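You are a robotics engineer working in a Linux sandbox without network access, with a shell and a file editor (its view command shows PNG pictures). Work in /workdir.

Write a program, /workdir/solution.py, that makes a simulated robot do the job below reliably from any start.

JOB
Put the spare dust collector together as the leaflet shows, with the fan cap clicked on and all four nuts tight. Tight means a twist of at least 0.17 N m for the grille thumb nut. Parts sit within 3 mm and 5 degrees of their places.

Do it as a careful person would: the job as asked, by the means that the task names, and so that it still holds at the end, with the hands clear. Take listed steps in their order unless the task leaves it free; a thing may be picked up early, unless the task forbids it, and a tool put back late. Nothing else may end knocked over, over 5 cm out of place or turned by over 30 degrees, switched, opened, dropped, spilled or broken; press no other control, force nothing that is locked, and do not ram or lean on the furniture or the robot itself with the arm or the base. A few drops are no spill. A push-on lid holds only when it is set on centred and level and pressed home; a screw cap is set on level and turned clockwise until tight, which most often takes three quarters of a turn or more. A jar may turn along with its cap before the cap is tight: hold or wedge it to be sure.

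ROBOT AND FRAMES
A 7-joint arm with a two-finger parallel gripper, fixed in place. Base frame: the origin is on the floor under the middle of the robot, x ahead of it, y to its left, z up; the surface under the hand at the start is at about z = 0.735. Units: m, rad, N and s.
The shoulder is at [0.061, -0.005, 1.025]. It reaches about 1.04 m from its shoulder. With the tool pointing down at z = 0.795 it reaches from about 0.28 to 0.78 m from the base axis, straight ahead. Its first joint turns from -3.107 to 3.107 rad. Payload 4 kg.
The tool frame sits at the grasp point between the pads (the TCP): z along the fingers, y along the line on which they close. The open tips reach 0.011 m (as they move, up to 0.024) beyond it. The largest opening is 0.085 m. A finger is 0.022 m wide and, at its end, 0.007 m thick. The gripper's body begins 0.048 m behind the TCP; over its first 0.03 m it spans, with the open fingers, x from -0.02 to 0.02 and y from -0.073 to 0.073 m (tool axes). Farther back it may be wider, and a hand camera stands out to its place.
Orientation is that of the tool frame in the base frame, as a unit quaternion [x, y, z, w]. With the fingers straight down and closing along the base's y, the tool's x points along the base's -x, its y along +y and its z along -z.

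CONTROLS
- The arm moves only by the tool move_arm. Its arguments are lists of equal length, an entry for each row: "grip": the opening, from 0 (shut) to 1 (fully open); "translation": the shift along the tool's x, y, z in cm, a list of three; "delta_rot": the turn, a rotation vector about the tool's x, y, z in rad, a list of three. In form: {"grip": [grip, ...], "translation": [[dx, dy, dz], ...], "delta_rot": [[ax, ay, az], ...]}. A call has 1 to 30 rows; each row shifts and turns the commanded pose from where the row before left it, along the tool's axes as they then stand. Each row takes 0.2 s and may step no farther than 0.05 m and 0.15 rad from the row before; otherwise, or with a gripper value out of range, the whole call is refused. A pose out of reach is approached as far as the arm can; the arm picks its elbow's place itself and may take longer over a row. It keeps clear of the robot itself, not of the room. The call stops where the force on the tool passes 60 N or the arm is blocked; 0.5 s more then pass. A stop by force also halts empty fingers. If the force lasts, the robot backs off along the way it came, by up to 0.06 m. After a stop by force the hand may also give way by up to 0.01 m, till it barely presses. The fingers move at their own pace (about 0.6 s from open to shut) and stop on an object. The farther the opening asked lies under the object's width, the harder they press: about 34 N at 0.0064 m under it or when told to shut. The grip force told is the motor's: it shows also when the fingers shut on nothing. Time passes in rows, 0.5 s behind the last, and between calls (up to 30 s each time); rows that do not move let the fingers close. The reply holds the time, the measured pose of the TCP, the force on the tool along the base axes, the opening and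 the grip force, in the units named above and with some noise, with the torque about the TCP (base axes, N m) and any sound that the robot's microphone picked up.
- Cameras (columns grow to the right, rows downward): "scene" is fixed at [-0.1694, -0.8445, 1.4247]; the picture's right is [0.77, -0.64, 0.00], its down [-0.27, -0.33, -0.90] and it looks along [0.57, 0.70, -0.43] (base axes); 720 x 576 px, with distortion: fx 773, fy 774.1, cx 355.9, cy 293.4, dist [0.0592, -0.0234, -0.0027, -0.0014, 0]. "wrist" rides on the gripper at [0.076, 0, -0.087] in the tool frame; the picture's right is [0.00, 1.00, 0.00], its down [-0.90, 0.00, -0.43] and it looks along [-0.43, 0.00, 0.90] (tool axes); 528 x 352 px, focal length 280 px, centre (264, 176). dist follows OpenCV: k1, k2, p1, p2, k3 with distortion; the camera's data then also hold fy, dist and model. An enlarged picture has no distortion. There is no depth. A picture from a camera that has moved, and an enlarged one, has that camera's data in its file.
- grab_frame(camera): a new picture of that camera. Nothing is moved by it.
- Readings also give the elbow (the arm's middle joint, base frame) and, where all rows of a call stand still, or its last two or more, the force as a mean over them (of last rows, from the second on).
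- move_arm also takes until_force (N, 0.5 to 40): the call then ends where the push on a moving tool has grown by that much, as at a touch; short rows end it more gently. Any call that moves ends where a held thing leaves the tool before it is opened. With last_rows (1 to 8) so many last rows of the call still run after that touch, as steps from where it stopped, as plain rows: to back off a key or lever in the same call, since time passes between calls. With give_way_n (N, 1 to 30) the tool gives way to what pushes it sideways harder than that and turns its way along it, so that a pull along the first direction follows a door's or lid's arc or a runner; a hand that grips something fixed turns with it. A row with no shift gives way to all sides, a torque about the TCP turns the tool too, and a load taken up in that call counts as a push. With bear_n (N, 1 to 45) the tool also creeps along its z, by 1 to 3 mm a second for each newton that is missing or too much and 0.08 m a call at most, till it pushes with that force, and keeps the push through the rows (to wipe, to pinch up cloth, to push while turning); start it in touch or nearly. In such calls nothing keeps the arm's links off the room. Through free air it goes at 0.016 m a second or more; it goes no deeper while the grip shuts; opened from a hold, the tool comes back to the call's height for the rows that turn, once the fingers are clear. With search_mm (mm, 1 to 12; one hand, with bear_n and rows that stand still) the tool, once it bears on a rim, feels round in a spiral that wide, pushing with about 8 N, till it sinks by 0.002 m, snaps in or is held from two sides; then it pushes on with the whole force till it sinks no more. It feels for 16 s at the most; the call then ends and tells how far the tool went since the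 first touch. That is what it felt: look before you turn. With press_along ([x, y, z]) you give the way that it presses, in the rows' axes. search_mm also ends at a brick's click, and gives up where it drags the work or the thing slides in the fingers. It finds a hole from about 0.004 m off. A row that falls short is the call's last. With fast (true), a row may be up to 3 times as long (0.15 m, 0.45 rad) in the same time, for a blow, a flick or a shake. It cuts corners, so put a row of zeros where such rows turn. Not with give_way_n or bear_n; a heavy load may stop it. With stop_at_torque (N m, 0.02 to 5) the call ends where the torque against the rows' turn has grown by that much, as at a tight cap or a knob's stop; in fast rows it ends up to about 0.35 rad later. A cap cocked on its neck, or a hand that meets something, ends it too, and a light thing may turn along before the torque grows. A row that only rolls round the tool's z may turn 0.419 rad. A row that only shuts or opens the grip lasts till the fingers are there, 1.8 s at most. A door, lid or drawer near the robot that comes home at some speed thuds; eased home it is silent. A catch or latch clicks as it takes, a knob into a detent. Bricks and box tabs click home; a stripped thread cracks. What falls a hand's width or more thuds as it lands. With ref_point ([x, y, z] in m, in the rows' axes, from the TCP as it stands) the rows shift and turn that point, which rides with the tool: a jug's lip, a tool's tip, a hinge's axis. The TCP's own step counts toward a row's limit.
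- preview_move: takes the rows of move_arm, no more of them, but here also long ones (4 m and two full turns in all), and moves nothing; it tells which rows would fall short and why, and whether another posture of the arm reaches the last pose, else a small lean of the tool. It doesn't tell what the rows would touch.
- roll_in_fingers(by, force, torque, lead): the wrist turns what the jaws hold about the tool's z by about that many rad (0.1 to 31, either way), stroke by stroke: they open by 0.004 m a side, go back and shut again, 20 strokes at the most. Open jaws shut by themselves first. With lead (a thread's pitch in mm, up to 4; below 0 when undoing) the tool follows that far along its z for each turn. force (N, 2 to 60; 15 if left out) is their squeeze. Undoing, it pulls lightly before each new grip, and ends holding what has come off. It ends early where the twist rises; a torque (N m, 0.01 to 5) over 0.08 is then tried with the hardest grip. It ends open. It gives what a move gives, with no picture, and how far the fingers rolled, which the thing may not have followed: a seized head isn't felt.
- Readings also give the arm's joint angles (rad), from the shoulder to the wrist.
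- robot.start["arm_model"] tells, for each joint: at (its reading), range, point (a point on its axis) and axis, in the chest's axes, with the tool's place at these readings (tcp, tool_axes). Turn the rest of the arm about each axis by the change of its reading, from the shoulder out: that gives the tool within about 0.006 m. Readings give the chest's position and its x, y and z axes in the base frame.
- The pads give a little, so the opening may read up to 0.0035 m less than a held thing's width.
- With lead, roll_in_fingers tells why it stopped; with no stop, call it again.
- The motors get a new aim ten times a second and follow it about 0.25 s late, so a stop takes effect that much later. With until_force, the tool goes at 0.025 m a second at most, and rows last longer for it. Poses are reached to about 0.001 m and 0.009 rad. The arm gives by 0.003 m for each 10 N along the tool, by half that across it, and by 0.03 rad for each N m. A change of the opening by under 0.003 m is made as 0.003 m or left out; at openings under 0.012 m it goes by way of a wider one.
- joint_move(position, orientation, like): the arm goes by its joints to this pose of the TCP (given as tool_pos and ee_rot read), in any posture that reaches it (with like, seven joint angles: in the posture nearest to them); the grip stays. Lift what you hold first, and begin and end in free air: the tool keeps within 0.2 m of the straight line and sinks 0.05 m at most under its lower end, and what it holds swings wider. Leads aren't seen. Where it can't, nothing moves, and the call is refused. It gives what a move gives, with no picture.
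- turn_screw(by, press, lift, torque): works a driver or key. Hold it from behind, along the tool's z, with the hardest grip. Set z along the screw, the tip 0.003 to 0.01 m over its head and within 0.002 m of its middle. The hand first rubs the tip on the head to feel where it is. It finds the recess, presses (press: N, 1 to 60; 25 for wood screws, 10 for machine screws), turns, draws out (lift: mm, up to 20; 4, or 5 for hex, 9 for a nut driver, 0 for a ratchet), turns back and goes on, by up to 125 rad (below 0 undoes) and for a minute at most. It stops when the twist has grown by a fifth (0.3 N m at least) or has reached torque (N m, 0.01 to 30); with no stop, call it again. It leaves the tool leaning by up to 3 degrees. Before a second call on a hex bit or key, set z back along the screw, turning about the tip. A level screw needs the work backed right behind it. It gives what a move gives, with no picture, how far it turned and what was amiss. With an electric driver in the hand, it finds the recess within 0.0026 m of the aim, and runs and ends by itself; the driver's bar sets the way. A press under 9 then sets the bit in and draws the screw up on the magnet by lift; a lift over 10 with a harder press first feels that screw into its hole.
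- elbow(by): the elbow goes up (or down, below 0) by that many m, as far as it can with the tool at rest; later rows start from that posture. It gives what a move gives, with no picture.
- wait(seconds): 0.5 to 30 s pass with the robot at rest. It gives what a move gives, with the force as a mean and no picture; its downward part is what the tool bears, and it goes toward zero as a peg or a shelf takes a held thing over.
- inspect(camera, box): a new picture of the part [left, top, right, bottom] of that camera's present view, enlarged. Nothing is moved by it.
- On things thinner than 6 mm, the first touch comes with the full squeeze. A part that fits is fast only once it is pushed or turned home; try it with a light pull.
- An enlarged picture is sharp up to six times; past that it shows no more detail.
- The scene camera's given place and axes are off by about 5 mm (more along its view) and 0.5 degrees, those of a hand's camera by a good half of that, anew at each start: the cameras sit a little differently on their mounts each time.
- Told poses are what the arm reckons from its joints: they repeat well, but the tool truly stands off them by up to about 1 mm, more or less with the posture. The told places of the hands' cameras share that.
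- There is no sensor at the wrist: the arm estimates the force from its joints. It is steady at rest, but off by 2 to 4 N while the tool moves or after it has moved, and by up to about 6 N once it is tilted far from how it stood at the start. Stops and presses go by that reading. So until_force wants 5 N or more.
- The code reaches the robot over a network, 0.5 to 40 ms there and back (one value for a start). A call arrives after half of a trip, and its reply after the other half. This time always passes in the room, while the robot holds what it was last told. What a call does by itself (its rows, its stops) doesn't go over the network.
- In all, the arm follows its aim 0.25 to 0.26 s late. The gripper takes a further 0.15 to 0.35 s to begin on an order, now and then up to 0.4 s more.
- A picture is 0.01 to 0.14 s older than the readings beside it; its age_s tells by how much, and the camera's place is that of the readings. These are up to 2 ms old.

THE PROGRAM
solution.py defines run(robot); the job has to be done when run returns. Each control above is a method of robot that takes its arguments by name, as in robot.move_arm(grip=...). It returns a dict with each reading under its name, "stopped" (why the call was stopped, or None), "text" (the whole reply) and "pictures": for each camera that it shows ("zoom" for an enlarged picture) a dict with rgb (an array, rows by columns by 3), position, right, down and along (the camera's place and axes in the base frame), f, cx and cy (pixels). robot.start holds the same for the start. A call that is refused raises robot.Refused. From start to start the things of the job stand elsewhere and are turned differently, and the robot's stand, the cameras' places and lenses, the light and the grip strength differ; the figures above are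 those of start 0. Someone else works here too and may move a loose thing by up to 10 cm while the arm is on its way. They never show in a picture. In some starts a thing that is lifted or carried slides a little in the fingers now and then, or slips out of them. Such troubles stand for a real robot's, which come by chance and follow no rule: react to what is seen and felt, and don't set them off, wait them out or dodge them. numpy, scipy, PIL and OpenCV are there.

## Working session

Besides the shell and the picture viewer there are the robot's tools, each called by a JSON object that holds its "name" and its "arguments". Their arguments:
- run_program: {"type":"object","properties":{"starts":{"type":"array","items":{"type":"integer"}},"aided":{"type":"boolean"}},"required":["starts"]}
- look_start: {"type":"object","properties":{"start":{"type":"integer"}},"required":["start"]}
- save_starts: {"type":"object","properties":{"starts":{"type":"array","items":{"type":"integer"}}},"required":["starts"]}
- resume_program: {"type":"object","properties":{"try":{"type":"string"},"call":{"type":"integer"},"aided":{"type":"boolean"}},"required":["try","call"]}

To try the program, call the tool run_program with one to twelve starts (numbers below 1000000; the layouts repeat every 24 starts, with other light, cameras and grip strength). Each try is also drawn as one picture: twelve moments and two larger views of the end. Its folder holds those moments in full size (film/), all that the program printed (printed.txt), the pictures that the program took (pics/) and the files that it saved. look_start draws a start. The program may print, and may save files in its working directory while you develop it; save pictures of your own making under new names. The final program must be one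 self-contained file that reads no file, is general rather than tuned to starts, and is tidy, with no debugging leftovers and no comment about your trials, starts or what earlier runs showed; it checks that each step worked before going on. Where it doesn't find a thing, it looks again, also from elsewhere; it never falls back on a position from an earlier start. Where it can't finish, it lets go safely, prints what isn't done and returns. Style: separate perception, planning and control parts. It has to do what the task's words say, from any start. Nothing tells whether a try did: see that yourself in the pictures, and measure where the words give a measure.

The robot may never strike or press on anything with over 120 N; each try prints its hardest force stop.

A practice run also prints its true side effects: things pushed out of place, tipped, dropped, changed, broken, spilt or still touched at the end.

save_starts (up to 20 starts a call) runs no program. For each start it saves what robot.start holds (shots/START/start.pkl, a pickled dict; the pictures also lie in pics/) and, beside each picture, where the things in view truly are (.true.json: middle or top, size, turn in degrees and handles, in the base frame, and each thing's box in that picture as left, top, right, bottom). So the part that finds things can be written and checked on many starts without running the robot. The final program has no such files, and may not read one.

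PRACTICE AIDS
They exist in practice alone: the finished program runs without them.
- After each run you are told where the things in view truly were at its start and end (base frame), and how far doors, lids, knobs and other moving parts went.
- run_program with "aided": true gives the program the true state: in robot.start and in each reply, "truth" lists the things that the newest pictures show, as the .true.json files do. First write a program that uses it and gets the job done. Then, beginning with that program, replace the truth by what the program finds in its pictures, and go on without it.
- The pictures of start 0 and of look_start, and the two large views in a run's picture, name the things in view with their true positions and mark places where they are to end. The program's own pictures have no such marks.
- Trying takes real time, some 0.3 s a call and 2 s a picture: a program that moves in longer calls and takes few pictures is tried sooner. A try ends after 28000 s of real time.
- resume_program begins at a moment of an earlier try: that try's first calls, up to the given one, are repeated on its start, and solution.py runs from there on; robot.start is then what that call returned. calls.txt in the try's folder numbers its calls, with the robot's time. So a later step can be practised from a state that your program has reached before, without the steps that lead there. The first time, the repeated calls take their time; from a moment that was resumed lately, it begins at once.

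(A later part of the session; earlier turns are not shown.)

```bash
cd /workdir && cat src/c_models.py src/e_part.py; cat tools/t_right.py dev/upset.py
```

```text
STUDS = [(61 * a, 61 * b) for a, b in CORNERS]

# Ways in which a part can lie, as rotation vectors (x, y).
UPRIGHT, FLIPPED = (0.0, 0.0), (math.pi, 0.0)
ON_EDGE, ON_SIDE, ON_SHAFT = (math.pi / 2, 0.0), (0.0, math.pi / 2), (2.2, 0.0)


class Kind:
    """A kind of part: its blocks (origin in the middle of its underside) and how to tell it.

    `period` is the turn about its axis that maps it onto itself (0 for a round part), `face`
    the height of the edges by which it is spotted from above, and `tones` names the tone
    that it has at some points of its top. `falls` lists the other ways in which it can lie,
    `body` is the tone that it shows then, and `hollows` tell its underside from its top.
    """

    def __init__(self, name, count, period, face, blocks, falls=(), body=None, hollows=(), **tones):
        self.name, self.count, self.period, self.blocks = name, count, period, blocks
        self.tilts, self.body, self.hollows = (UPRIGHT, *falls), body, hollows
        self.face = face * MM
        self.tones = {tone: np.array(points) * MM for tone, points in tones.items()}
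        corners = np.vstack([block.place(np.array([
            (a * block.half[0], b * block.half[1], height)
            for a, b in CORNERS for height in (block.low, block.high)])) for block in blocks])
        self.half = np.abs(corners[:, :2]).max(0)
        self.height = corners[:, 2].max()
        self.middle = np.array([0.0, 0.0, self.height / 2])
        self.step = min(3.5 * MM, max(0.9 * MM, max(2 * self.half.max(), self.height) / 40))
        self.skin = np.vstack([block.skin() for block in blocks])
        self.radius = float(np.hypot(self.skin[:, 0], self.skin[:, 1]).max())
        self.wide = self.radius > 80 * MM
        centre = np.array([0.0, 0.0, blocks[0].high / 2])
        self.core = centre + 0.7 * (blocks[0].skin() - centre)

    def hides(self, points, eye, margin):
        hidden = np.zeros(len(points), bool)
        for block in self.blocks:
            hidden |= block.hides(points, eye, margin)
        return hidden

    def visible_edges(self, eye):
        rows = np.vstack([block.samples(eye, self.step) for block in self.blocks])
        lifted = rows[:, :3] + 0.3 * MM * unit(eye - rows[:, :3])
        return rows[~self.hides(lifted, eye, -0.12 * MM)]

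    def distance(self, points):
        return np.min([block.distance(points) for block in self.blocks], axis=0)

    def lying(self, tilt):
        """The part turned by a rotation vector (x, y), resting on z = 0, its middle over the origin."""
        pose = Pose(R=turn([*tilt, 0.0]))
        return pose.shifted(-np.r_[pose(self.middle)[:2], pose(self.skin)[:, 2].min() * any(tilt)])

    def alike(self, pose, most=24):
        """The poses in which the part fills the same room as in this one."""
        count = min(most, round(2 * math.pi / self.period)) if self.period else most
        return [pose @ Pose(R=yawed(2 * math.pi * k / count)) for k in range(count)]

    def nearest_like(self, pose, yaw):
        return min(self.alike(pose), key=lambda like: abs(wrap(like.yaw - yaw)))

    def upturned(self, pose):
        """The pose with top and underside swapped that has most nearly the same outline."""
        widest = self.skin[np.hypot(*self.skin[:, :2].T) > 0.8 * self.radius, 2]
        return pose @ Pose((0, 0, widest.min() + widest.max()), turn([*FLIPPED, 0]))

    def steady(self, pose):
        """The pose, told as its like that is nearest to a way of lying, and that way."""
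        return min(((like, self.lying(tilt)) for like in self.alike(pose) for tilt in self.tilts),
                   key=lambda pair: round((pair[0] @ pair[1].inverse()).tilt, 6))


def circle(radius, height, count=8):
    return [(radius * math.cos(angle), radius * math.sin(angle), height)
            for angle in (np.arange(count) + 0.5) * 2 * math.pi / count]


def hole(x):
    """Points in a round hollow, points round it, and the share of their light under which it shows."""
    return (*(np.array(circle(radius, 0, 12)) + (x, 0, 0) for radius in (2.2, 6.5)), 0.82)


def gap(side):
    """The same for the hollow between a filter's last pleat and its wall."""
    return (*(np.array([(x, side * y, 0) for x in (-10, 0, 10) for y in rows])
              for rows in ((44.5, 45, 45.5), range(30, 43))), 0.58)


HOUSING = Kind("housing", 1, math.pi / 2, 60.5, [
    Block(80, 12.5, (4, 60.5), bore=(76.5, 9.2)),
    Block(78, 10.5, (0, 11.6), edges=""),
    Block(78, 10.5, (11.5, 11.6), bore=(76.5, 9.2), edges="t"),
    Block(24.5, 5, (11.6, 19), bore=(20.5, 3.4), edges="TtB"),
    *[Block.disc(3, (11.6, 98.9), at, edges="TS", fillet=1.2) for at in STUDS]])

MOTOR = Kind("motor", 1, math.pi / 2, 19.6, [
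    Block(19.95, 5.1, (0, 19.4), fillet=0.8, foot=0.8),
    Block.disc(14, (19.4, 19.8), edges="T"),
    Block.disc(4, (19.8, 42.4), edges="TS", fillet=1.2)],
    (ON_EDGE, ON_SHAFT), "dark", dark=circle(20, 19.4, 4))

FAN = Kind("fan wheel", 1, 2 * math.pi / 7, 6, [
    Block.disc(12.9, (0, 17), bore=4.35, edges="TtUb"),
    *[Blade((12, 4.15), (47.8, 12.5), 4.5, 1.6,
            Pose((0, 0, 5.2 * MM), yawed(k * 2 * math.pi / 7) @ turn([0.29, 0, 0])))
      for k in range(7)]], (FLIPPED,), "red", red=circle(9, 17))

CAP = Kind("fan cap", 1, 0, 9.6, [Block.disc(9.43, (0, 9.9), fillet=1, foot=1)],
           (FLIPPED, ON_EDGE), "dark", [hole(0)], dark=circle(5.5, 9.9))

SLEEVE = Kind("spacer sleeve", 4, 0, 49.8, [Block.disc(7.96, (0.3, 49.8), bore=3.6)], (ON_EDGE,),
              light=circle(5.8, 49.8), dark=circle(1, 49.8))

FRAME = Kind("filter frame", 1, math.pi, 22.2, [
    Block(80, 12.5, (0.3, 22.1), bore=(76.9, 9.5)),
    Block(78, 10.5, (0, 5), edges=""),
    Block(78, 10.5, (4.9, 5), bore=(76.9, 9.5), edges="t"),
    Block((2.05, 30), 1, (5, 21.7), edges="T"),
    *[Block.disc(7.55, (5, 23), at, bore=3.45, edges="TtS") for at in STUDS],
    *[Block((23.6, 51.6), 3.1, (5, 10), (x, 0), bore=((20.5, 48.5), 1), edges="Tt")
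      for x in (-36, 36)],
    *[Block((17, 14), 1, (4.9, 5), (x, y), bore=((15.85, 12.85), 0.5), edges="t")
      for x in (-36, 36) for y in (-31, 0, 31)]])

FILTER = Kind("filter", 2, math.pi, 16.8, [
    Block((19.95, 47.9), 1.9, (0.1, 16.8), bore=((18, 46.1), 0.5)),
    Block((18.5, 46.5), 0.5, (0, 15), edges="")], (FLIPPED, ON_SIDE, ON_EDGE), "teal", [gap(-1), gap(1)],
    teal=[(x, y, 16.8) for x in (-19, 19) for y in range(-40, 41, 10)])

GRILLE = Kind("grille", 1, 2 * math.pi, 3, [
    Block(80, 12.7, (0, 3), edges="T"),
    Block.disc(6.85, (3, 18), fillet=1),
    *[Block.disc(2.9, (3, 13.7), (x, 62), fillet=1) for x in (-26, 26)],
    *[Block.disc(5, (2.9, 3), at, bore=3.35, edges="t") for at in STUDS],
    *[Block((20, 3), 1, (2.9, 3), (x, y), bore=((18.4, 1.95), 1.9), edges="t")
      for x in (-36, 36) for y in range(-45, 37, 9)]],
    dark=[(x, -45, 3) for x in (-46, -36, -26, 26, 36, 46)],
    light=[(x, 45, 3) for x in (-46, -36, -26, 26, 36, 46)])

NUT = Kind("thumb nut", 4, math.pi / 6, 13.9, [
    Block.disc(12.52, (0.1, 13.9), bore=3.38, lobes=(12, 0.97))], (ON_EDGE,), "dark", dark=circle(8, 13.9))

REST = Kind("wrist rest", 1, math.pi, 22, [Block((42, 15), 9.3, (0, 24), fillet=3.5, foot=3.5)],
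            (FLIPPED, ON_EDGE, ON_SIDE), "red", [hole(-26), hole(26)],
            red=[(x, y, 24) for x in (-30, 0, 30) for y in (-7, 7)])

KINDS = (HOUSING, FRAME, GRILLE, FAN, REST, FILTER, MOTOR, NUT, SLEEVE, CAP)

OPENING = 85.1 * MM
PAD_HALF_WIDTH = 11 * MM
CAMERA = Pose((76.3 * MM, 0.1 * MM, -85.8 * MM),
              np.array([[0, 1, 0], [-0.90268, 0, -0.43031], [-0.43031, 0, 0.90268]]).T)


def tip_reach(width):
    """How far the fingertips lie beyond the TCP at an opening."""
    return math.sqrt((57.5 * MM) ** 2 - (width / 2 - 5.7 * MM) ** 2) - 33.3 * MM


def finger_blocks(width):
    """Pads, fingers and links in the tool frame."""
    tip, gap = tip_reach(width) / MM, width / 2 / MM
    sizes = ((11, 0, 7.5, tip - 38, tip), (8, 7, 13.5, tip - 38, tip - 14),
             (19.5, 1, 15, tip - 70, tip - 38), (13.5, 1, 32, tip - 70, tip - 39))
    return [Block((half, (outer - inner) / 2), 0, (low, high), (0, side * (gap + (inner + outer) / 2)))
            for half, inner, outer, low, high in sizes for side in (-1, 1)]


HAND_BODY = [Block((20, 70), 5, (-95, -52)), Block((38, 43), 30, (-140, -78)),
             Block.disc(47, (-310, -140)), Block((42, 48), 10, (-172, -136), (42, 0)),
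             Block((21, 18), 3, (-122, -78), (83, 0))]


class Part:
    """A part with its estimated pose and the covariance of that estimate."""

    def __init__(self, kind, pose, covariance):
        self.kind, self.pose, self.covariance = kind, pose, covariance
        self.fitted = False

    @property
    def middle(self):
        return self.pose(self.kind.middle)

    @property
    def fallen(self):
        return self.pose.tilt > (0.8 if self.kind.wide else 0.3)

    def carry(self, motion):
        frame = np.kron(np.eye(2), motion.R)
        self.pose, self.covariance = motion @ self.pose, frame @ self.covariance @ frame.T

    def noise(self, found, view):
        """Covariance of a match, with what a single picture gets wrong about depth and tilt."""
        ray = self.middle - view.camera.p
        size = max(self.kind.radius, self.kind.height / 4)
        depth = math.hypot(0.25, 0.08 * norm(ray) / size)
        return found.covariance + spread((0.15, 0.15, depth), math.hypot(0.1, 0.015 / size),
                                         turn_between(UP, unit(ray)))

    def surprise(self, found, view):
        """How many deviations a match lies from the estimate."""
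        change = change_between(self.kind, self.pose, found.pose)
        return math.sqrt(change @ np.linalg.solve(self.covariance + self.noise(found, view), change))

    def fuse(self, found, view):
        gain = self.covariance @ np.linalg.inv(self.covariance + self.noise(found, view))
        self.pose = nudged(self.kind, self.pose, gain @ change_between(self.kind, self.pose, found.pose))
        self.covariance = (np.eye(6) - gain) @ self.covariance
        self.covariance = (self.covariance + self.covariance.T) / 2


def calibrate(housing, sightings):
    """The camera's offset on its mount and the housing's pose, from views and their matches."""
    seen = [(view.told, view.camera.inverse() @ found.pose,
             np.linalg.cholesky(np.linalg.inv(found.covariance + spread(0.25, 0.04))).T)
            for view, found in sightings]

    def poses(values):
        return Pose(values[:3], turn(values[3:6])), nudged(HOUSING, housing, values[6:])

    def residuals(values):
        mount, pose = poses(values)
        misfits = [weight @ change_between(HOUSING, pose, told @ mount @ local)
                   for told, local, weight in seen]
        return np.r_[np.concatenate(misfits), values[:3] / (4 * MM), values[3:6] / 0.006,
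                     (pose.p[2] - TABLE) / (0.4 * MM), pose.R[:2, 2] / 0.002]

    return poses(least_squares(residuals, np.zeros(12), x_scale=1e-3, loss="soft_l1", f_scale=2).x)
exec(open('/workdir/tools/dev.py').read())

def truth(s):
    f=sorted(glob.glob(f'/workdir/shots/{s}/pics/*scene*.true.json'))[0]
    T=json.load(open(f)); return T['things'] if isinstance(T,dict) else T
s=int(sys.argv[1]); rng=np.random.default_rng(s)
st=pickle.load(open(f'/workdir/shots/{s}/start.pkl','rb')); reach=Reach(st); sc=Scene()
sc.parts=[Part(TK[t['name']],tpose(t),spread(1,1)) for t in truth(s)]; sc.ground.map[:]=0
f=f'runs/017_start{s}/scene.pkl'
if os.path.exists(f): sc.ground.map=pickle.load(open(f,'rb'))['ground']
sc.ground.known=[np.array(st['tool_pos']),*(p.middle for p in sc.parts)]
for kind in (CAP,NUT,SLEEVE,FILTER,REST,FAN,MOTOR):
    part=min(sc.of_kind(kind,False),key=lambda p:reach.radius(p.middle)); home=part.pose
    for grip in {g.tilt:g for g in GRIPS[kind]}.values():
        if grip.tilt==UPRIGHT: continue
        part.pose=Pose.flat(*home.p,rng.uniform(0,6.3))@kind.lying(grip.tilt); out=[]
        for step in range(2):
            t0=time.time(); spots=free_spots(sc,reach,part)
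            T=plan_transfer(sc,reach,part,righting_moves(part),[Pose.flat(*spot,k*math.pi/6) for spot in spots for k in range(12)],0.06)
            if not T: out.append(f'NONE {len(spots)}'); break
            e=T.place@T.grasp.square
            out.append(f'pitch {np.degrees(T.grasp.pitch):.0f} lean {np.degrees(math.acos(-e.R[2,2])):.0f} left {np.degrees(T.place.tilt):.0f} drop {(T.place(kind.skin)[:,2].min()-TABLE)*1000:.1f} r{reach.radius(e.p):.2f} {time.time()-t0:.1f}s')
            part.pose=Pose.flat(*spots[0],rng.uniform(0,6.3))@kind.lying(grip.tilt)
        print(kind.name,np.degrees(grip.tilt),' | '.join(out),flush=True)
    part.pose=home

# ---- dev harness: lay parts down wrongly on purpose, then let the job right them ----
def upsetting_moves(part,total):
    kind=part.kind; grip=GRIPS[kind][0]; moves=[]
    for pitch in np.radians([62,55,48,40,-38,-28]):
        for direction in np.r_[grip.across,grip.across+math.pi][::1 if len(grip.across)<7 else 2]:
            grasp=Grasp(kind,grip,direction,pitch); lean=total-abs(pitch)
            if lean>1.4: continue
            pose=let_go_at(kind,grasp,-lean)
            moves.append((60*pose(kind.skin)[:,2].min()+0.5*(pitch**2+lean**2),grasp,pose))
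    return moves
def upset(job,part,total):
    for again in (0,1):
        tilt=part.pose; part.pose=part.pose@Pose(R=turn([0.5,0,0])); spots=free_spots(job.scene,job.reach,part); part.pose=tilt
        places=[Pose.flat(*spot,k*math.pi/6) for spot in spots for k in range(12)]
        T=plan_transfer(job.scene,job.reach,part,upsetting_moves(part,total),places,60*MM)
        if T: break
        if again or not job.fetch([part]): say('UPSET impossible',part.kind.name,len(spots)); return False
    job.part=part; h=job.hand
    h.take(part,T.grasp); h.lift(); h.carry(T.place.raised(30*MM))
    with contextlib.suppress(Setback): h.check_held()
    h.move(T.place.raised(15*MM)); h.lower(T.place,[0.0]); h.let_go(2*part.kind.radius)
    say('UPSET',part.kind.name,'%.0f'%math.degrees(total),fmt(T.place)); job.part=None
    return T.place
def harness(job):
    rng=np.random.default_rng(int(abs(job.arm.joints.sum())*1e6))
    job.arm.unwind(); job.attempt(job.find_housing); job.attempt(job.find_parts)
    kinds=[CAP,NUT,SLEEVE,FILTER,REST,FAN,MOTOR]; rng.shuffle(kinds)
    for kind in kinds:
        parts=sorted(job.scene.of_kind(kind,False),key=lambda p:job.reach.radius(p.middle))
        if not parts: continue
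        part=parts[rng.integers(min(2,len(parts))) if kind is NUT else 0]
        total={CAP:[1.57,1.57],NUT:[1.57,1.57],SLEEVE:[1.57,1.57],FILTER:[2.02,2.02],REST:[2.02,2.02],FAN:[2.02,2.02],MOTOR:[1.57,2.02]}[kind][rng.integers(2)]
        try:
            place=upset(job,part,total)
            if not place: continue
            job.find_again(part)
            if kind in job.scene.missing(): say('LOST',kind.name); continue
            part=job.scene.parts[-1]
            if kind in (CAP,NUT) and part.fallen and rng.random()<0.7:
                if part.pose.R[:,2]@place.R[:,2]<0: say('AXIS reversed',kind.name)
                else: part.pose=kind.steady(kind.upturned(part.pose))[0]
                say('FLIP ON PURPOSE',kind.name)
            for k in range(5):
                if not part.fallen: break
                try: ok=job.fetch([part])
                except Setback as e:
                    job.recover(); ok=True
                if not ok or kind in job.scene.missing(): break
                part=job.scene.parts[-1]
            say('RESULT',kind.name,'moves',k,'t%.0f'%math.degrees(part.pose.tilt),truth_near(kind,part.middle))
        except Setback as e:
            say('HARNESS setback',kind.name,e)
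            with contextlib.suppress(Setback): job.recover()
Job.do=harness
```

```bash
cd /workdir && cat tools/log.sh tools/show.py dev/debug.py; ls runs | tail -15; grep -n "wrist rest" runs/038_start349/log.txt | cut -c1-200 | head -60
```

```text
#!/bin/bash
# usage: log.sh run from to
sed -n "${2:-1},${3:-9999}p" /workdir/runs/$1/log.txt | sed 's/the force on the tool changed by as much as was asked; the commanded pose now lies on the row.s line, as far along as the tool got/FORCE/; s/ r[0-9]* / /; s/  */ /g; s/\[ /[/g; s/ \]/]/g' | cut -c1-${4:-190}
# usage: show.py out cols scale run:n run:n ...
exec(open('/workdir/tools/dev.py').read())
ims=[]
for a in sys.argv[4:]:
    r,n=a.split(':'); v=load_view('/workdir/runs/'+r,int(n)); im=np.ascontiguousarray(v.image[...,::-1].astype(np.uint8))
    cv2.putText(im,a,(4,14),0,0.5,(255,0,255),1,cv2.LINE_AA); ims.append(im)
cv2.imwrite(sys.argv[1],montage(ims,int(sys.argv[2]),float(sys.argv[3])))


# ---- dev only ----
import pickle, time, functools
np.set_printoptions(suppress=True, linewidth=200, precision=2)
TK={'dust collector housing':HOUSING,'fan motor':MOTOR,'fan wheel':FAN,'fan cap':CAP,'wrist rest':REST,'pleated filter':FILTER,'grille thumb nut':NUT,'spacer sleeve':SLEEVE,'filter frame':FRAME,'slotted grille':GRILLE}
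def tpose(t): return Pose.flat(t['centre'][0],t['centre'][1],t['foot_top_z'][0] if t['tilt']<1 else t['centre'][2]-0.009,np.radians(t['yaw']))
DEV={'n':0,'pic':0,'truth':None,'t':0}
def fmt(p): return f'[{p.p[0]*1000:.1f} {p.p[1]*1000:.1f} {(p.p[2]-TABLE)*1000:.1f} y{math.degrees(p.yaw):.1f} t{math.degrees(p.tilt):.1f}]'
LOG=open('log.txt','w'); T0=time.time()
def say(*a): print(f'#{DEV["n"]} t{DEV["t"]:.0f} r{time.time()-T0:.0f}',*a,file=LOG,flush=True)
_read=Arm.read
def read(self,reply):
    _read(self,reply); DEV['t']=reply['t']; DEV['reply']=reply
    extra=[l for l in self.text.split('\n') if l.split(':')[0] not in('t','tool_pos','ee_rot','wrist_force','moment','width','finger_force','joint angles','elbow','chest position','chest axes','mean force','stops so far',"joints allow a turn about the tool's z of")]
    if extra and not reply.get('pictures'): say('   TEXT',' / '.join(extra)[:400],'F',self.force,'w',round(self.width*1000,1),*(['q',self.joints,'elbow',self.elbow] if 'leant' in self.text or 'reach' in self.text else []))
Arm.read=read
_picture=Arm.picture
def picture(self,*a,**k):
    v=_picture(self,*a,**k); DEV['pic']+=1; v.n=DEV['n']
    pickle.dump(dict(pic={k:x for k,x in DEV['last']['pictures']['zoom'].items() if k!='rgb'},mount=(self.mount.p,self.mount.R),seat=(self.seat.p,self.seat.R),width=self.width,truth=DEV['last'].get('truth')),open(f'v{v.n:03d}.pkl','wb'))
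    return v
Arm.picture=picture
_omatch=Observer.match
def omatch(self,part,view,search):
    f=_omatch(self,part,view,search)
    c=change_between(part.kind,part.pose,f.pose)
    say(f'  match v{view.n} {part.kind.name}: sup {f.support:.2f} share {f.share:.2f} d',c[:3]*1000,np.degrees(c[3:]),'surprise %.1f'%(part.surprise(f,view) if f.covariance is not None else -1),fmt(f.pose))
    im=np.ascontiguousarray(view.image[...,::-1].astype(np.uint8))
    others=[(o.kind,o.pose) for o in self.scene.near(part.middle,0.13,[part])]
    P,px,n,sh=model_edges(part.kind,f.pose,view,others)
    if len(P):
        off,g=view.nearest_edges(px,n,3.0)
        for p,gg,o in zip(px,g,off): cv2.circle(im,tuple(np.round(p*8).astype(int)),7,(0,200,0) if gg and abs(o)<1.8 else (0,0,255),-1,cv2.LINE_AA,3)
    cv2.putText(im,f'{view.n} {part.kind.name} {f.support:.2f}',(4,14),0,0.5,(255,0,255),1,cv2.LINE_AA)
    cv2.imwrite(f'm{view.n:03d}_{part.kind.name.split()[-1]}.jpg',im)
    pickle.dump(dict(kind=part.kind.name,guess=(part.pose.p,part.pose.R),search=search,found=(f.pose.p,f.pose.R),others=[(k.name,p.p,p.R) for k,p in others]),open(f'm{view.n:03d}_{part.kind.name.split()[-1]}.pkl','wb'))
    return f
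Observer.match=omatch
def traced(cls,name,show=None):
    fn=getattr(cls,name)
    @functools.wraps(fn)
    def w(self,*a,**k):
        try: r=fn(self,*a,**k)
        except Setback as e:
            say(f'{name} SETBACK',e); raise
        say(name,show(self,r,*a,**k) if show else '')
        return r
    setattr(cls,name,w)
traced(Hand,'take',lambda s,r,part,g:f'{part.kind.name} from tilt {math.degrees(part.pose.tilt):.0f} pitch {math.degrees(g.pitch):.0f} skew {math.degrees(g.skew):.0f} at {g.grip.at*1000} cost {g.cost:.2f} w {s.arm.width*1000:.1f} ff {DEV["reply"]["finger_force"]} in-hand offset {(g.square@s.anchor.inverse()@part.pose).p*1000} {np.degrees(turn_of((g.square@s.anchor.inverse()@part.pose).R))} q {s.arm.joints}')
def truth_near(kind,p):
    c=[t for t in DEV['truth'] or [] if TK.get(t['name']) is kind]
    if not c: return ''
    t=min(c,key=lambda t:norm(np.array(t['centre'])-p)); return f"TRUE {np.array(t['centre'])*1000-(0,0,735)} foot {t['foot_top_z'][0]*1000-735:.0f} yaw {t['yaw']} tilt {t['tilt']}"
traced(Job,'install',lambda s,r,seat:f'DONE {seat.kind.name} {fmt(seat.part.pose)} '+truth_near(seat.kind,seat.part.middle))
traced(Job,'screw',lambda s,r,seat:f'DONE {fmt(s.fitted(HOUSING).pose)} '+truth_near(NUT,seat.part.middle)+' '+truth_near(HOUSING,seat.part.middle))
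traced(Hand,'let_go',lambda s,r,*a:f'lean {math.degrees(math.acos(np.clip(-s.arm.pose.R[2,2],-1,1))):.0f}')
traced(Job,'fetch',lambda s,r,parts:f'{r}')
traced(Job,'find_housing',lambda s,r:f'{fmt(s.fitted(HOUSING).pose)} mount {s.arm.mount.p*1000} stand {s.scene.stand and (s.scene.stand.place.p,s.scene.stand.half,np.degrees(s.scene.stand.place.tilt))}')
traced(Job,'find_parts',lambda s,r:(pickle.dump(dict(parts=[(p.kind.name,p.pose.p,p.pose.R) for p in s.scene.parts],ground=s.scene.ground.map,stand=s.scene.stand and (s.scene.stand.place.p,s.scene.stand.place.R,s.scene.stand.half)),open('scene.pkl','wb')),' '.join(f'{p.kind.name[-4:]}{fmt(p.pose)}' for p in s.scene.parts))[1])
traced(Job,'bring_housing_near',lambda s,r:fmt(s.fitted(HOUSING).pose))
traced(Observer,'seek_assembly'); traced(Observer,'examine',lambda s,r,p:f'{r[0]:.2f} {p.kind.name} mid {r[1].middle*1000-(0,0,735)} y{math.degrees(r[1].pose.yaw):.0f} t{math.degrees(r[1].pose.tilt):.0f} '+truth_near(p.kind,p.middle)); traced(Hand,'put_back'); traced(Arm,'unwind',lambda s,r:f'{s.joints}')
traced(Hand,'press',lambda s,r,p:f'{s.arm.snapped}'); traced(Job,'click'); traced(Hand,'feel_for',lambda s,r,p:f'left {r*1000:.1f}'); traced(Hand,'tighten',lambda s,r,p,t:f'{r} {t:.2f}'); traced(Hand,'run_down',lambda s,r,*a:f'q {s.arm.joints}')
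traced(Hand,'roll',lambda s,r,a,*b:f'{a:.1f} F {s.arm.force} Mz {DEV["reply"]["moment"][2]:.2f} sw {s.reach.swivel(s.arm.pose,s.arm.elbow)[0]:.2f} w {s.arm.width*1000:.1f} ff {DEV["reply"]["finger_force"]}')
traced(Observer,'trace',lambda s,r,kind,p,g:f'{r} {len(g)} {kind.name} near {p*1000} '+('' if r else truth_near(kind,p)))
_suspects=suspects
def suspects(kind,views,others):
    pickle.dump(dict(kind=kind.name,views=[v.n for v in views],others=[(k.name,p.p,p.R) for k,p in others],truth=DEV['truth']),open(f'loc{views[0].n:03d}.pkl','wb'))
    return _suspects(kind,views,others)
_likeliest=likeliest
def likeliest(kind,pose,views,others):
    pickle.dump(dict(kind=kind.name,pose=(pose.p,pose.R),views=[v.n for v in views],others=[(k.name,p.p,p.R) for k,p in others],truth=DEV['truth']),open(f'lik{views[0].n:03d}.pkl','wb'))
    return _likeliest(kind,pose,views,others)
_order=Arm.order
def order(self,name,**k):
    q=self.joints; p=self.pose; t=DEV['t']; sw=self.reach.swivel(self.pose,self.elbow); _order(self,name,**k)
    if name=='elbow': say('elbow',k,'swivel %.2f -> %.2f'%(sw[0],self.reach.swivel(self.pose,self.elbow)[0]),q[:3],self.joints[:3],'moved %.1f'%(norm(self.pose.p-p.p)*1000),'dt %.1f'%(DEV['t']-t))
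Arm.order=order
_do=Job.do
def do(self):
    try: _do(self)
    except Failure as e: say('FAILURE',e); raise
    except Exception:
        import traceback; say('CRASH',traceback.format_exc()); print('CRASH'); raise
Job.do=do
traced(Hand,'lower',lambda s,r,place,*a,**k:f'left {r*1000:.1f} F {s.arm.force} lateral {(s.held.pose.p-place.p)[:2]*1000}')

class Spy:
    def __init__(self,robot):
        self._r=robot; self.start=dict(robot.start); self.Refused=robot.Refused
        if 'wrist' not in self.start.get('pictures',{}): self.start['pictures']={'wrist':dict(rgb=np.zeros((352,528,3)),f=279.5,cx=264.,cy=176.)}
    def __getattr__(self,name):
        fn=getattr(self._r,name)
        def w(**k):
            DEV['n']+=1; r=fn(**k); DEV['last']=r
            if r.get('pictures') and 'truth' in r: DEV['truth']=r['truth']
            return r
        return w
_init=Arm.__init__
Arm.__init__=lambda self,robot,scene:_init(self,Spy(robot),scene)
037_start393
037_start394
037_start395
038_start106
038_start202
038_start331
038_start348
038_start349
038_start350
038_start352
038_start388
038_start390
038_start391
038_start393
038_start394
218:#490 t819 r1453   match v490 wrist rest: sup 0.95 share 1.00 d [-0.91 -0.38  0.61] [1.21 2.19 0.26] surprise 1.3 [762.2 381.4 5.8 y89.9 t4.1]
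219:#493 t823 r1455   match v493 wrist rest: sup 0.85 share 1.00 d [-0.24  0.25  0.09] [0.45 2.59 0.09] surprise 4.7 [761.4 381.7 5.9 y90.0 t6.6]
220:#494 t825 r1456 take wrist rest from tilt 0 pitch 37 skew -5 at [0. 0.] cost 1.77 w 30.0 ff 18.3 in-hand offset [ 0.55  0.   -2.24] [ 0.   -0.42  0.  ] q [ 0.18  1.43 -0.48  0.41 -0.16  1.13  1.36
221:#496 t826 r1458   match v496 wrist rest: sup 1.00 share 0.66 d [ 0.23  1.15 -1.27] [ 0.97 -0.02 -0.85] surprise 2.4 [763.3 382.7 24.5 y86.0 t1.4]
223:#499 t837 r1471   match v499 wrist rest: sup 1.00 share 0.66 d [ 0.1  -0.04 -0.32] [-0.56  0.44 -0.01] surprise 1.0 [350.6 406.7 30.0 y-0.0 t0.6]
227:#505 t846 r1480   match v505 wrist rest: sup 0.88 share 1.00 d [-0.08  0.73 -0.26] [ 4.74 -0.71  0.3 ] surprise 2.4 [351.6 408.4 1.8 y0.2 t4.8]
228:#508 t850 r1483   match v508 wrist rest: sup 0.95 share 1.00 d [ 0.4  -0.47 -0.86] [-4.21  0.71 -0.02] surprise 7.8 [351.9 407.0 0.9 y0.2 t0.3]
229:#510 t852 r1485 take wrist rest from tilt 4 pitch 0 skew 0 at [0. 0.] cost 0.00 w 30.7 ff 17.5 in-hand offset [-0.44  0.    0.11] [ 0.    0.31 -0.  ] q [ 0.8   0.79 -0.2   1.73  0.19  0.57 -1.09]
230:#512 t854 r1487   match v512 wrist rest: sup 0.97 share 0.79 d [ 0.37 -0.09 -0.07] [-3.6   0.49  0.01] surprise 5.6 [351.3 407.5 20.9 y-0.0 t0.8]
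235:#529 t889 r1532 examine 0.91 wrist rest mid [525.87 319.91  23.2 ] y13 t83 TRUE [526. 320.  23.] foot 3 yaw -162.0 tilt 83
236:#529 t889 r1532 trace True 0 wrist rest near [531.99 313.73 844.84] 
237:#532 t897 r1537   match v532 wrist rest: sup 0.87 share 1.00 d [-0.33  0.25  1.03] [ 0.35 -2.21  0.42] surprise 4.5 [521.9 331.5 22.8 y15.4 t82.9]
238:#533 t899 r1538 take wrist rest from tilt 83 pitch 30 skew 0 at [0. 0.] cost 0.79 w 24.0 ff 17.5 in-hand offset [-0.07 -0.61  0.  ] [0.   0.   0.29] q [ 1.07  0.8   0.46  1.86 -0.15  0.19 -0.31]
239:#535 t900 r1540   match v535 wrist rest: sup 0.99 share 0.67 d [ 0.05 -0.31  0.69] [-0.51 -1.34 -0.27] surprise 2.2 [521.6 330.3 41.5 y14.1 t82.4]
241:#538 t906 r1546   match v538 wrist rest: sup 0.98 share 0.63 d [ 0.02 -0.11 -0.02] [-0.13 -0.18 -0.14] surprise 0.5 [345.0 458.2 50.1 y29.6 t41.3]
244:#556 t933 r1572 examine 0.97 wrist rest mid [354.14 439.38  15.2 ] y28 t91 TRUE [354. 439.  15.] foot 0 yaw -152.0 tilt 90
245:#556 t933 r1572 trace True 0 wrist rest near [352.1  454.8  764.73] 
247:#559 t940 r1578   match v559 wrist rest: sup 1.00 share 1.00 d [0.68 0.31 0.66] [-0.79 -0.79  0.07] surprise 3.5 [349.2 450.3 15.9 y28.5 t90.0]
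248:#561 t943 r1579 take wrist rest from tilt 91 pitch -28 skew 0 at [0. 0.] cost 1.47 w 24.0 ff 18.3 in-hand offset [-0.21 -0.75 -0.  ] [0.   0.   0.15] q [ 0.87  1.16  0.02  0.9  -0.2   1.54 -0.31]
249:#563 t944 r1581   match v563 wrist rest: sup 0.96 share 0.71 d [0.99 0.07 0.73] [-0.66 -0.72  0.08] surprise 3.1 [349.5 450.6 36.0 y28.7 t90.2]
250:#565 t948 r1587   match v565 wrist rest: sup 0.96 share 0.70 d [-0.09  0.23  0.22] [-0.12 -0.33 -0.17] surprise 1.1 [345.0 458.6 49.8 y89.8 t41.0]
253:#583 t977 r1614 examine 0.90 wrist rest mid [367.96 460.    15.37] y89 t91 TRUE [368. 460.  15.] foot 0 yaw -91.0 tilt 90
254:#583 t977 r1614 trace True 0 wrist rest near [351.93 454.47 763.78] 
256:#586 t985 r1619   match v586 wrist rest: sup 0.99 share 1.00 d [0.1  0.99 0.5 ] [ 0.32 -1.15  0.05] surprise 3.8 [356.1 461.1 15.9 y89.6 t90.1]
257:#587 t987 r1620 take wrist rest from tilt 91 pitch -28 skew 0 at [0. 0.] cost 1.47 w 24.0 ff 17.9 in-hand offset [ 0.07 -0.05  0.  ] [ 0.   -0.    0.01] q [ 1.01  1.25 -0.26  0.72  0.41  1.66  0.3
258:#589 t988 r1622   match v589 wrist rest: sup 0.99 share 0.71 d [ 0.37  0.62 -0.04] [ 0.16 -0.98  0.29] surprise 2.5 [356.7 460.9 35.6 y89.6 t90.3]
259:#591 t992 r1627   match v591 wrist rest: sup 0.98 share 0.71 d [0.09 0.12 0.12] [-0.23 -0.77 -0.21] surprise 1.8 [344.9 458.3 50.1 y89.7 t40.4]
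263:#610 t1025 r1657 examine 0.88 wrist rest mid [366.64 458.76  15.34] y91 t91 TRUE [366. 459.  15.] foot 0 yaw -89.0 tilt 90
264:#610 t1025 r1657 trace True 0 wrist rest near [351.81 454.31 763.91] 
266:#613 t1034 r1663   match v613 wrist rest: sup 0.96 share 1.00 d [0.06 2.02 0.4 ] [-0.17 -1.47  0.05] surprise 6.8 [354.7 460.6 15.7 y90.9 t90.0]
267:#614 t1035 r1664 take wrist rest from tilt 92 pitch -28 skew 0 at [0. 0.] cost 1.47 w 24.0 ff 18.0 in-hand offset [0.56 0.11 0.  ] [ 0.   -0.    0.01] q [ 1.06  1.22 -0.1   0.75  0.29  1.63  0.43]
268:#616 t1036 r1666   match v616 wrist rest: sup 1.00 share 0.71 d [0.34 1.   0.65] [ 0.31 -0.79  0.23] surprise 3.1 [354.4 460.1 36.8 y91.8 t90.8]
269:#618 t1040 r1671   match v618 wrist rest: sup 0.99 share 0.71 d [-0.12  0.41  0.35] [-0.11 -0.42 -0.11] surprise 1.6 [344.7 458.3 49.7 y89.7 t40.8]
272:#636 t1069 r1696 examine 0.95 wrist rest mid [367.16 455.1   15.59] y85 t90 TRUE [367. 455.  15.] foot 0 yaw -95.0 tilt 90
273:#636 t1069 r1696 trace True 0 wrist rest near [351.93 454.02 763.69] 
275:#639 t1076 r1701   match v639 wrist rest: sup 0.99 share 1.00 d [-0.22  1.01  0.2 ] [0.35 0.18 0.08] surprise 3.5 [355.0 457.1 15.8 y85.5 t89.9]
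276:#640 t1078 r1703 take wrist rest from tilt 90 pitch -28 skew 0 at [0. 0.] cost 1.47 w 24.0 ff 18.6 in-hand offset [-0.04  0.24  0.  ] [ 0.   -0.   -0.03] q [ 0.99  1.24 -0.29  0.75  0.43  1.65  0.
277:#642 t1079 r1704   match v642 wrist rest: sup 0.98 share 0.72 d [ 0.31  0.85 -0.6 ] [0.26 0.26 0.17] surprise 3.3 [355.7 456.9 35.2 y85.7 t89.9]
278:#644 t1083 r1709   match v644 wrist rest: sup 0.98 share 0.72 d [ 0.19  0.12 -0.06] [-0.    0.04 -0.05] surprise 1.1 [345.1 459.0 49.1 y89.7 t41.3]
281:#662 t1112 r1736 examine 0.95 wrist rest mid [364.28 465.83  15.35] y94 t89 TRUE [364. 466.  15.] foot 0 yaw -86.0 tilt 90
282:#662 t1112 r1736 trace True 0 wrist rest near [351.73 455.03 764.12] 
284:#665 t1120 r1741   match v665 wrist rest: sup 0.99 share 1.00 d [-0.7   1.21  0.45] [0.19 1.73 0.08] surprise 6.0 [351.6 466.2 15.9 y94.4 t90.2]
285:#666 t1122 r1742 take wrist rest from tilt 88 pitch -28 skew 0 at [0. 0.] cost 1.47 w 24.0 ff 18.3 in-hand offset [ 0.51  0.67 -0.  ] [ 0.   -0.    0.04] q [ 1.04  1.22 -0.27  0.79  0.47  1.61  0.
287:#668 t1123 r1744   match v668 wrist rest: sup 0.77 share 0.65 d [ -0.02  -0.05 -19.36] [-1.48  1.63 -2.13] surprise 55.4 [353.0 466.0 16.7 y90.5 t90.1]
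288:#668 t1123 r1744 fetch SETBACK the wrist rest has left the fingers
289:#668 t1123 r1744 install SETBACK the wrist rest has left the fingers
292:#684 t1149 r1766 examine 0.91 wrist rest mid [365.   465.35  15.47] y92 t91 TRUE [365. 465.  15.] foot 0 yaw -88.0 tilt 90
293:#684 t1149 r1766 trace True 0 wrist rest near [365.   466.37 771.03] 
294:#687 t1157 r1772   match v687 wrist rest: sup 1.00 share 1.00 d [-0.02  1.13  0.38] [ 0.31 -1.22 -0.01] surprise 4.2 [353.0 466.1 15.9 y92.2 t90.2]
295:#688 t1159 r1773 take wrist rest from tilt 91 pitch -28 skew 0 at [0. 0.] cost 1.47 w 24.0 ff 17.8 in-hand offset [ 0.1  0.3 -0. ] [ 0.   -0.   -0.01] q [ 1.08  1.23 -0.09  0.72  0.28  1.64  0.43]
296:#690 t1161 r1775   match v690 wrist rest: sup 0.99 share 0.71 d [ 0.35  0.81 -0.68] [ 0.19 -1.11  0.24] surprise 3.8 [352.7 466.3 34.3 y92.3 t90.2]
297:#692 t1164 r1781   match v692 wrist rest: sup 0.98 share 0.71 d [ 0.08 -0.12 -0.06] [-0.1  -0.28 -0.14] surprise 0.7 [344.5 458.3 48.7 y89.8 t41.1]
300:#710 t1193 r1806 examine 0.91 wrist rest mid [361.98 450.55  15.32] y74 t91 TRUE [362. 451.  15.] foot 0 yaw -105.0 tilt 90
301:#710 t1193 r1806 trace True 0 wrist rest near [351.54 454.45 764.32] 
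303:#713 t1202 r1812   match v713 wrist rest: sup 0.99 share 1.00 d [0.29 0.99 0.3 ] [ 0.06 -1.47  0.16] surprise 4.3 [350.7 454.7 15.6 y75.1 t89.9]
304:#714 t1203 r1813 take wrist rest from tilt 91 pitch -28 skew 0 at [0. 0.] cost 1.47 w 24.0 ff 18.3 in-hand offset [1.12 0.51 0.  ] [ 0.   -0.    0.34] q [ 0.98  1.25 -0.2   0.71  0.27  1.69  0.18]
305:#716 t1204 r1815   match v716 wrist rest: sup 0.99 share 0.70 d [ 0.25 -0.37 -0.11] [-0.04 -0.87  0.25] surprise 1.8 [351.0 454.7 35.5 y75.1 t90.6]
306:#718 t1208 r1819   match v718 wrist rest: sup 1.00 share 0.71 d [ 0.17 -0.36 -0.18] [-0.15 -0.41 -0.11] surprise 1.4 [344.9 458.1 49.5 y90.0 t40.7]
309:#736 t1238 r1845 examine 0.88 wrist rest mid [373.78 457.79  15.34] y79 t91 TRUE [374. 458.  15.] foot 0 yaw -101.0 tilt 90
310:#736 t1238 r1845 trace True 0 wrist rest near [351.65 454.46 764.25] 
```

```bash
cd /workdir && cp -r src dev/src_038 && cat src/k_arm.py src/g_reach.py && export OMP_NUM_THREADS=1 OPENBLAS_NUM_THREADS=1 && python3 tools/t_right.py 13
```

```text
# =============================================================================
# Control
# =============================================================================

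class Setback(Exception):
    """A step went wrong in a way that trying it anew may mend."""


class Arm:
    """Moves the tool along poses of the base frame and keeps the latest readings."""

    def __init__(self, robot, scene):
        self.robot, self.scene = robot, scene
        self.reach = Reach(robot.start)
        self.lens = robot.start["pictures"]["wrist"]
        self.seat, self.mount, self.pictures = CAMERA, Pose(), 0
        self.opening, self.snapped = OPENING, False
        self.read(robot.start)
        self.aim = self.pose

    def call(self, name, **arguments):
        try:
            return getattr(self.robot, name)(**arguments)
        except self.robot.Refused as refusal:
            raise Setback(f"the robot refused a call ({refusal})") from refusal

    def read(self, reply):
        self.text = reply["text"]
        self.pose = Pose(reply["tool_pos"], Rotation.from_quat(reply["ee_rot"]).as_matrix())
        self.joints, self.elbow = np.array(reply["joint angles"]), np.array(reply["elbow"])
        self.width, self.squeeze = reply["width"], reply["finger_force"]
        self.force = np.array(reply.get("mean force", reply["wrist_force"]))
        self.stopped = reply.get("stopped") or ("out of reach" if "out of reach" in self.text else "")
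        self.snapped |= any(line.startswith("heard") and ("snap" in line or "click" in line)
                            for line in self.text.splitlines())

    def rows(self, poses, free=True, **options):
        """One call that runs through the poses. Returns whether it ran to its end."""
        shifts, turns, last = [], [], self.aim
        for pose in poses:
            shifts.append((last.R.T @ (pose.p - last.p) * 100).tolist())
            turns.append(turn_of(last.R.T @ pose.R).tolist())
            last = pose
        grip = float(np.clip(self.opening / OPENING, 0, 1))
        self.read(self.call("move_arm", grip=[grip] * len(poses), translation=shifts,
                            delta_rot=turns, **options))
        if self.stopped or "bear_n" in options:
            self.aim = self.pose
        elif options or not free or last is self.aim:
            self.aim = last
        else:
            # Rows add to a commanded pose that is never told: keep the record of it from drifting.
            self.aim = last.toward(self.pose, 0.25 if norm(self.pose.p - last.p) < 1.5 * MM else 0.85)
        return not self.stopped

    def follow(self, corners, step=30 * MM, swing=0.13, **options):
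        """Go through the poses in rows of at most that step and swing."""
        poses, last = [], self.aim
        for corner in corners:
            count = max(1, math.ceil(norm(corner.p - last.p) / step - 1e-6),
                        math.ceil(norm(turn_of(last.R.T @ corner.R)) / swing - 1e-6))
            poses += [last.toward(corner, (k + 1) / count) for k in range(count)]
            last = corner
        return all(self.rows(poses[k:k + 30], **options) for k in range(0, len(poses), 30))

    def travel(self, tool, height=TRAVEL_HEIGHT + 30 * MM, load=None):
        """Go to a pose by way of a height for the TCP."""
        for _ in range(2):
            if min(self.joints[1], self.joints[5]) < 0 and load is None:
                self.unwind()
            if self.follow(route(self.scene, self.reach, self.aim, tool, height, load), 48 * MM, 0.148):
                return self.raise_elbow()
            if self.stopped != "out of reach":
                break
            self.unwind()
        raise Setback("the arm was stopped on its way")

    def raise_elbow(self):
        """Bring the elbow, which strays as the tool turns, back up where it is clear of the room."""
        angle, height = self.reach.swivel(self.pose, self.elbow)
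        if angle > 0.55:
            self.order("elbow", by=float(np.clip(height, 0.02, 0.3)))

    def unwind(self):
        """Rise well over the table and take the plain posture, elbow up, that the plans count on."""
        if self.pose.p[2] < TABLE + 0.24:
            self.follow([self.reach.drawn_in(self.aim.raised(rise))
                         for rise in np.linspace(0, TABLE + 0.24 - self.aim.p[2], 5)[1:]])
        for side, radius in itertools.product((0.0, 0.3, -0.3), (0.5, 0.6)):
            point = self.reach.point(self.reach.bearing(self.pose.p) + side, radius, TABLE + 0.32)
            tool = self.reach.upright(point, math.copysign(1.5, self.joints[6]))
            with contextlib.suppress(Setback):
                return self.order("joint_move", position=tool.p.tolist(),
                                  orientation=Rotation.from_matrix(tool.R).as_quat().tolist(),
                                  like=self.reach.joints(tool).tolist())
            self.raise_elbow()
        raise Setback("the arm finds no way to its working posture")

    def rest(self, rows=2, **options):
        return self.rows([self.aim] * rows, **options)

    def set_opening(self, opening):
        self.opening = min(max(opening, 0.0), OPENING)
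        self.rest(1)

    def order(self, name, **arguments):
        """One of the robot's own routines, after which the tool is held where it stands."""
        self.read(self.call(name, **arguments))
        self.aim = self.pose

    def picture(self, points=None, margin=0.0):
        """An enlarged picture that holds the points, or the widest one clear of the fingers."""
        size = np.array(self.lens["rgb"].shape[1::-1])
        middle, width = size * (0.5, 0.32), 0.636 * size[0]
        if points is not None:
            local = (self.pose @ self.seat @ self.mount).inverse()(points)
            scale = self.lens["f"] / np.maximum(local[:, 2:], 0.02)
            pixels = (self.lens["cx"], self.lens["cy"]) + scale * local[:, :2]
            low = np.clip((pixels - margin * scale).min(0), 0, size)
            high = np.clip((pixels + margin * scale).max(0), 0, size)
            middle, width = (low + high) / 2, max(((high - low) / size).max(), 1 / 6) * size[0]
        extent = size * min(6 * math.ceil(width / 6), size[0]) // size[0]
        corner = np.clip(middle - extent / 2, 0, size - extent).astype(int)
        box = np.r_[corner, corner + extent].tolist()
        picture = self.call("inspect", camera="wrist", box=box)["pictures"]["zoom"]
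        self.pictures += 1
        self.seat = self.seat.toward(self.pose.inverse() @ camera_pose(picture), 1 / (self.pictures + 2))
        return View(picture, self.mount, self.width, self.seat)


# =============================================================================
# Planning
# =============================================================================

TOOL_DOWN = np.diag([-1.0, 1.0, -1.0])
SPIN_LIMIT = 2.65


class Reach:
    """What the arm can reach with its elbow up, from the arm model.

    The tool's orientation is told by its lean (a level rotation vector) and its spin, which is
    0 with the camera on the far side and is bounded by the last joint.
    """

    def __init__(self, start):
        model, chest = start["arm_model"], Pose(start["chest position"], np.array(start["chest axes"]).T)
        points, axes = chest(model["point"]), unit(np.array(model["axis"]) @ chest.R.T)
        self.shoulder = np.r_[points[0, :2], points[1, 2]]
        self.upper = abs((points[3] - points[1]) @ axes[2])
        self.fore = abs((points[5] - points[3]) @ axes[4])
        self.hand = abs((chest(model["tcp"]) - points[5]) @ axes[6])
        self.longest = self.upper + self.fore - 22 * MM

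    def wrist(self, tool):
        return tool.p - self.hand * tool.R[:, 2] - self.shoulder

    def bearing(self, point):
        return math.atan2(point[1] - self.shoulder[1], point[0] - self.shoulder[0])

    def radius(self, point):
        return norm(np.asarray(point)[:2] - self.shoulder[:2])

    def point(self, bearing, radius, z):
        return np.r_[self.shoulder[:2] + radius * yawed(bearing)[:2, 0], z]

    def joints(self, tool):
        wrist = self.wrist(tool)
        span = min(norm(wrist), self.upper + self.fore)
        elbow = math.acos(np.clip(
            (span ** 2 - self.upper ** 2 - self.fore ** 2) / (2 * self.upper * self.fore), -1, 1))
        base = math.atan2(wrist[1], wrist[0])
        lift = (math.atan2(norm(wrist[:2]), wrist[2])
                - math.atan2(self.fore * math.sin(elbow), self.upper + self.fore * math.cos(elbow)))
        rest = (yawed(base) @ turn([0, lift + elbow, 0])).T @ tool.R @ yawed(math.pi)
        twist = math.atan2(rest[1, 2], rest[0, 2])
        bend = math.acos(np.clip(rest[2, 2], -1, 1))
        roll = math.atan2(rest[2, 1], -rest[2, 0])
        return np.array([base, lift, 0.0, elbow, -twist, bend, -roll])

    def allows(self, tool):
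        if not 0.27 < norm(self.wrist(tool)) <= self.longest:
            return False
        spin = self.lean_and_spin(tool)[1]
        if abs(spin) > SPIN_LIMIT:
            return False
        _, lift, _, _, twist, bend, roll = self.joints(tool)
        return (lift > 0.25 and 0.15 < bend < 1.95 and abs(twist) < 1.45
                and abs(roll) < SPIN_LIMIT and abs(roll - spin) < 2)

    def swivel(self, tool, elbow):
        """How far the elbow has swung out from its highest place: the angle and the height lost."""
        axis, arm = unit(self.wrist(tool)), elbow - self.shoulder
        out, top = arm - axis * (arm @ axis), unit(UP - axis * axis[2])
        return math.acos(np.clip(unit(out) @ top, -1, 1)), (norm(out) - out @ top) * top[2]

    def strain(self, tool):
        """A small cost for a spin near its limit."""
        return 0.02 * self.lean_and_spin(tool)[1] ** 2

    def lean_and_spin(self, tool):
        x, y, z = tool.R[:, 2]
        lean = np.array([y, -x, 0.0]) * math.atan2(math.hypot(x, y), -z) / max(math.hypot(x, y), 1e-9)
        upright = Pose(R=turn(-lean) @ tool.R @ TOOL_DOWN)
        return lean, wrap(upright.yaw - self.bearing(tool.p) + math.pi)

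    def orientation(self, point, lean, spin):
        return turn(lean) @ yawed(self.bearing(point) + spin - math.pi) @ TOOL_DOWN

    def upright(self, point, spin):
        return Pose(point, self.orientation(point, np.zeros(3), spin))

    def outward_lean(self, point, angle):
        return yawed(self.bearing(point)) @ np.array([0.0, -angle, 0.0])

    def drawn_in(self, tool):
        """The pose, shifted toward the base as far as it is out of reach."""
        wrist = self.wrist(tool)
        room = math.sqrt(max((self.longest + 5 * MM) ** 2 - wrist[2] ** 2, 0.01))
        return tool.shifted(np.r_[unit(wrist[:2]) * min(0.0, room - norm(wrist[:2])), 0.0])
fan cap [180.   0.] pitch 62 lean 28 left 90 drop 3.0 r0.54 3.0s | pitch 62 lean 28 left 90 drop 3.0 r0.54 4.6s
fan cap [90.  0.] pitch -15 lean 41 left 34 drop 4.4 r0.55 0.2s | pitch 15 lean 41 left 34 drop 4.4 r0.55 0.2s
thumb nut [90.  0.] pitch 15 lean 41 left 34 drop 1.6 r0.51 0.2s | pitch 15 lean 41 left 34 drop 1.6 r0.51 0.2s
spacer sleeve [90.  0.] pitch -15 lean 72 left 3 drop 0.0 r0.54 0.7s | pitch -28 lean 57 left 5 drop 0.0 r0.52 0.6s
filter [ 0. 90.] pitch 15 lean 49 left 41 drop 0.0 r0.46 0.5s | pitch 15 lean 49 left 41 drop 0.0 r0.39 0.5s
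filter [90.  0.] pitch 30 lean 34 left 26 drop 0.0 r0.47 0.3s | pitch 30 lean 34 left 26 drop 0.0 r0.47 0.2s
filter [180.   0.] pitch -38 lean 78 left 64 drop -0.0 r0.50 1.5s | pitch -38 lean 78 left 64 drop 0.0 r0.50 1.2s
wrist rest [90.  0.] pitch 30 lean 49 left 41 drop 0.0 r0.51 0.5s | pitch -28 lean 49 left 41 drop 0.0 r0.47 0.6s
wrist rest [ 0. 90.] pitch 48 lean 34 left 8 drop 0.0 r0.52 0.2s | pitch -28 lean 34 left 28 drop 0.0 r0.54 0.2s
wrist rest [180.   0.] pitch 40 lean 50 left 90 drop 0.0 r0.50 1.5s | pitch 62 lean 57 left 61 drop 0.0 r0.50 1.8s
fan wheel [180.   0.] pitch -38 lean 78 left 64 drop 0.0 r0.50 2.6s | pitch -38 lean 78 left 64 drop -0.0 r0.56 2.9s
motor [90.  0.] pitch -38 lean 34 left 18 drop 0.0 r0.51 1.2s | pitch -38 lean 34 left 18 drop 0.0 r0.49 1.1s
motor [126.05   0.  ] pitch 0 lean 64 left 26 drop 0.0 r0.52 1.2s | pitch 0 lean 64 left 26 drop 0.0 r0.52 1.1s
```

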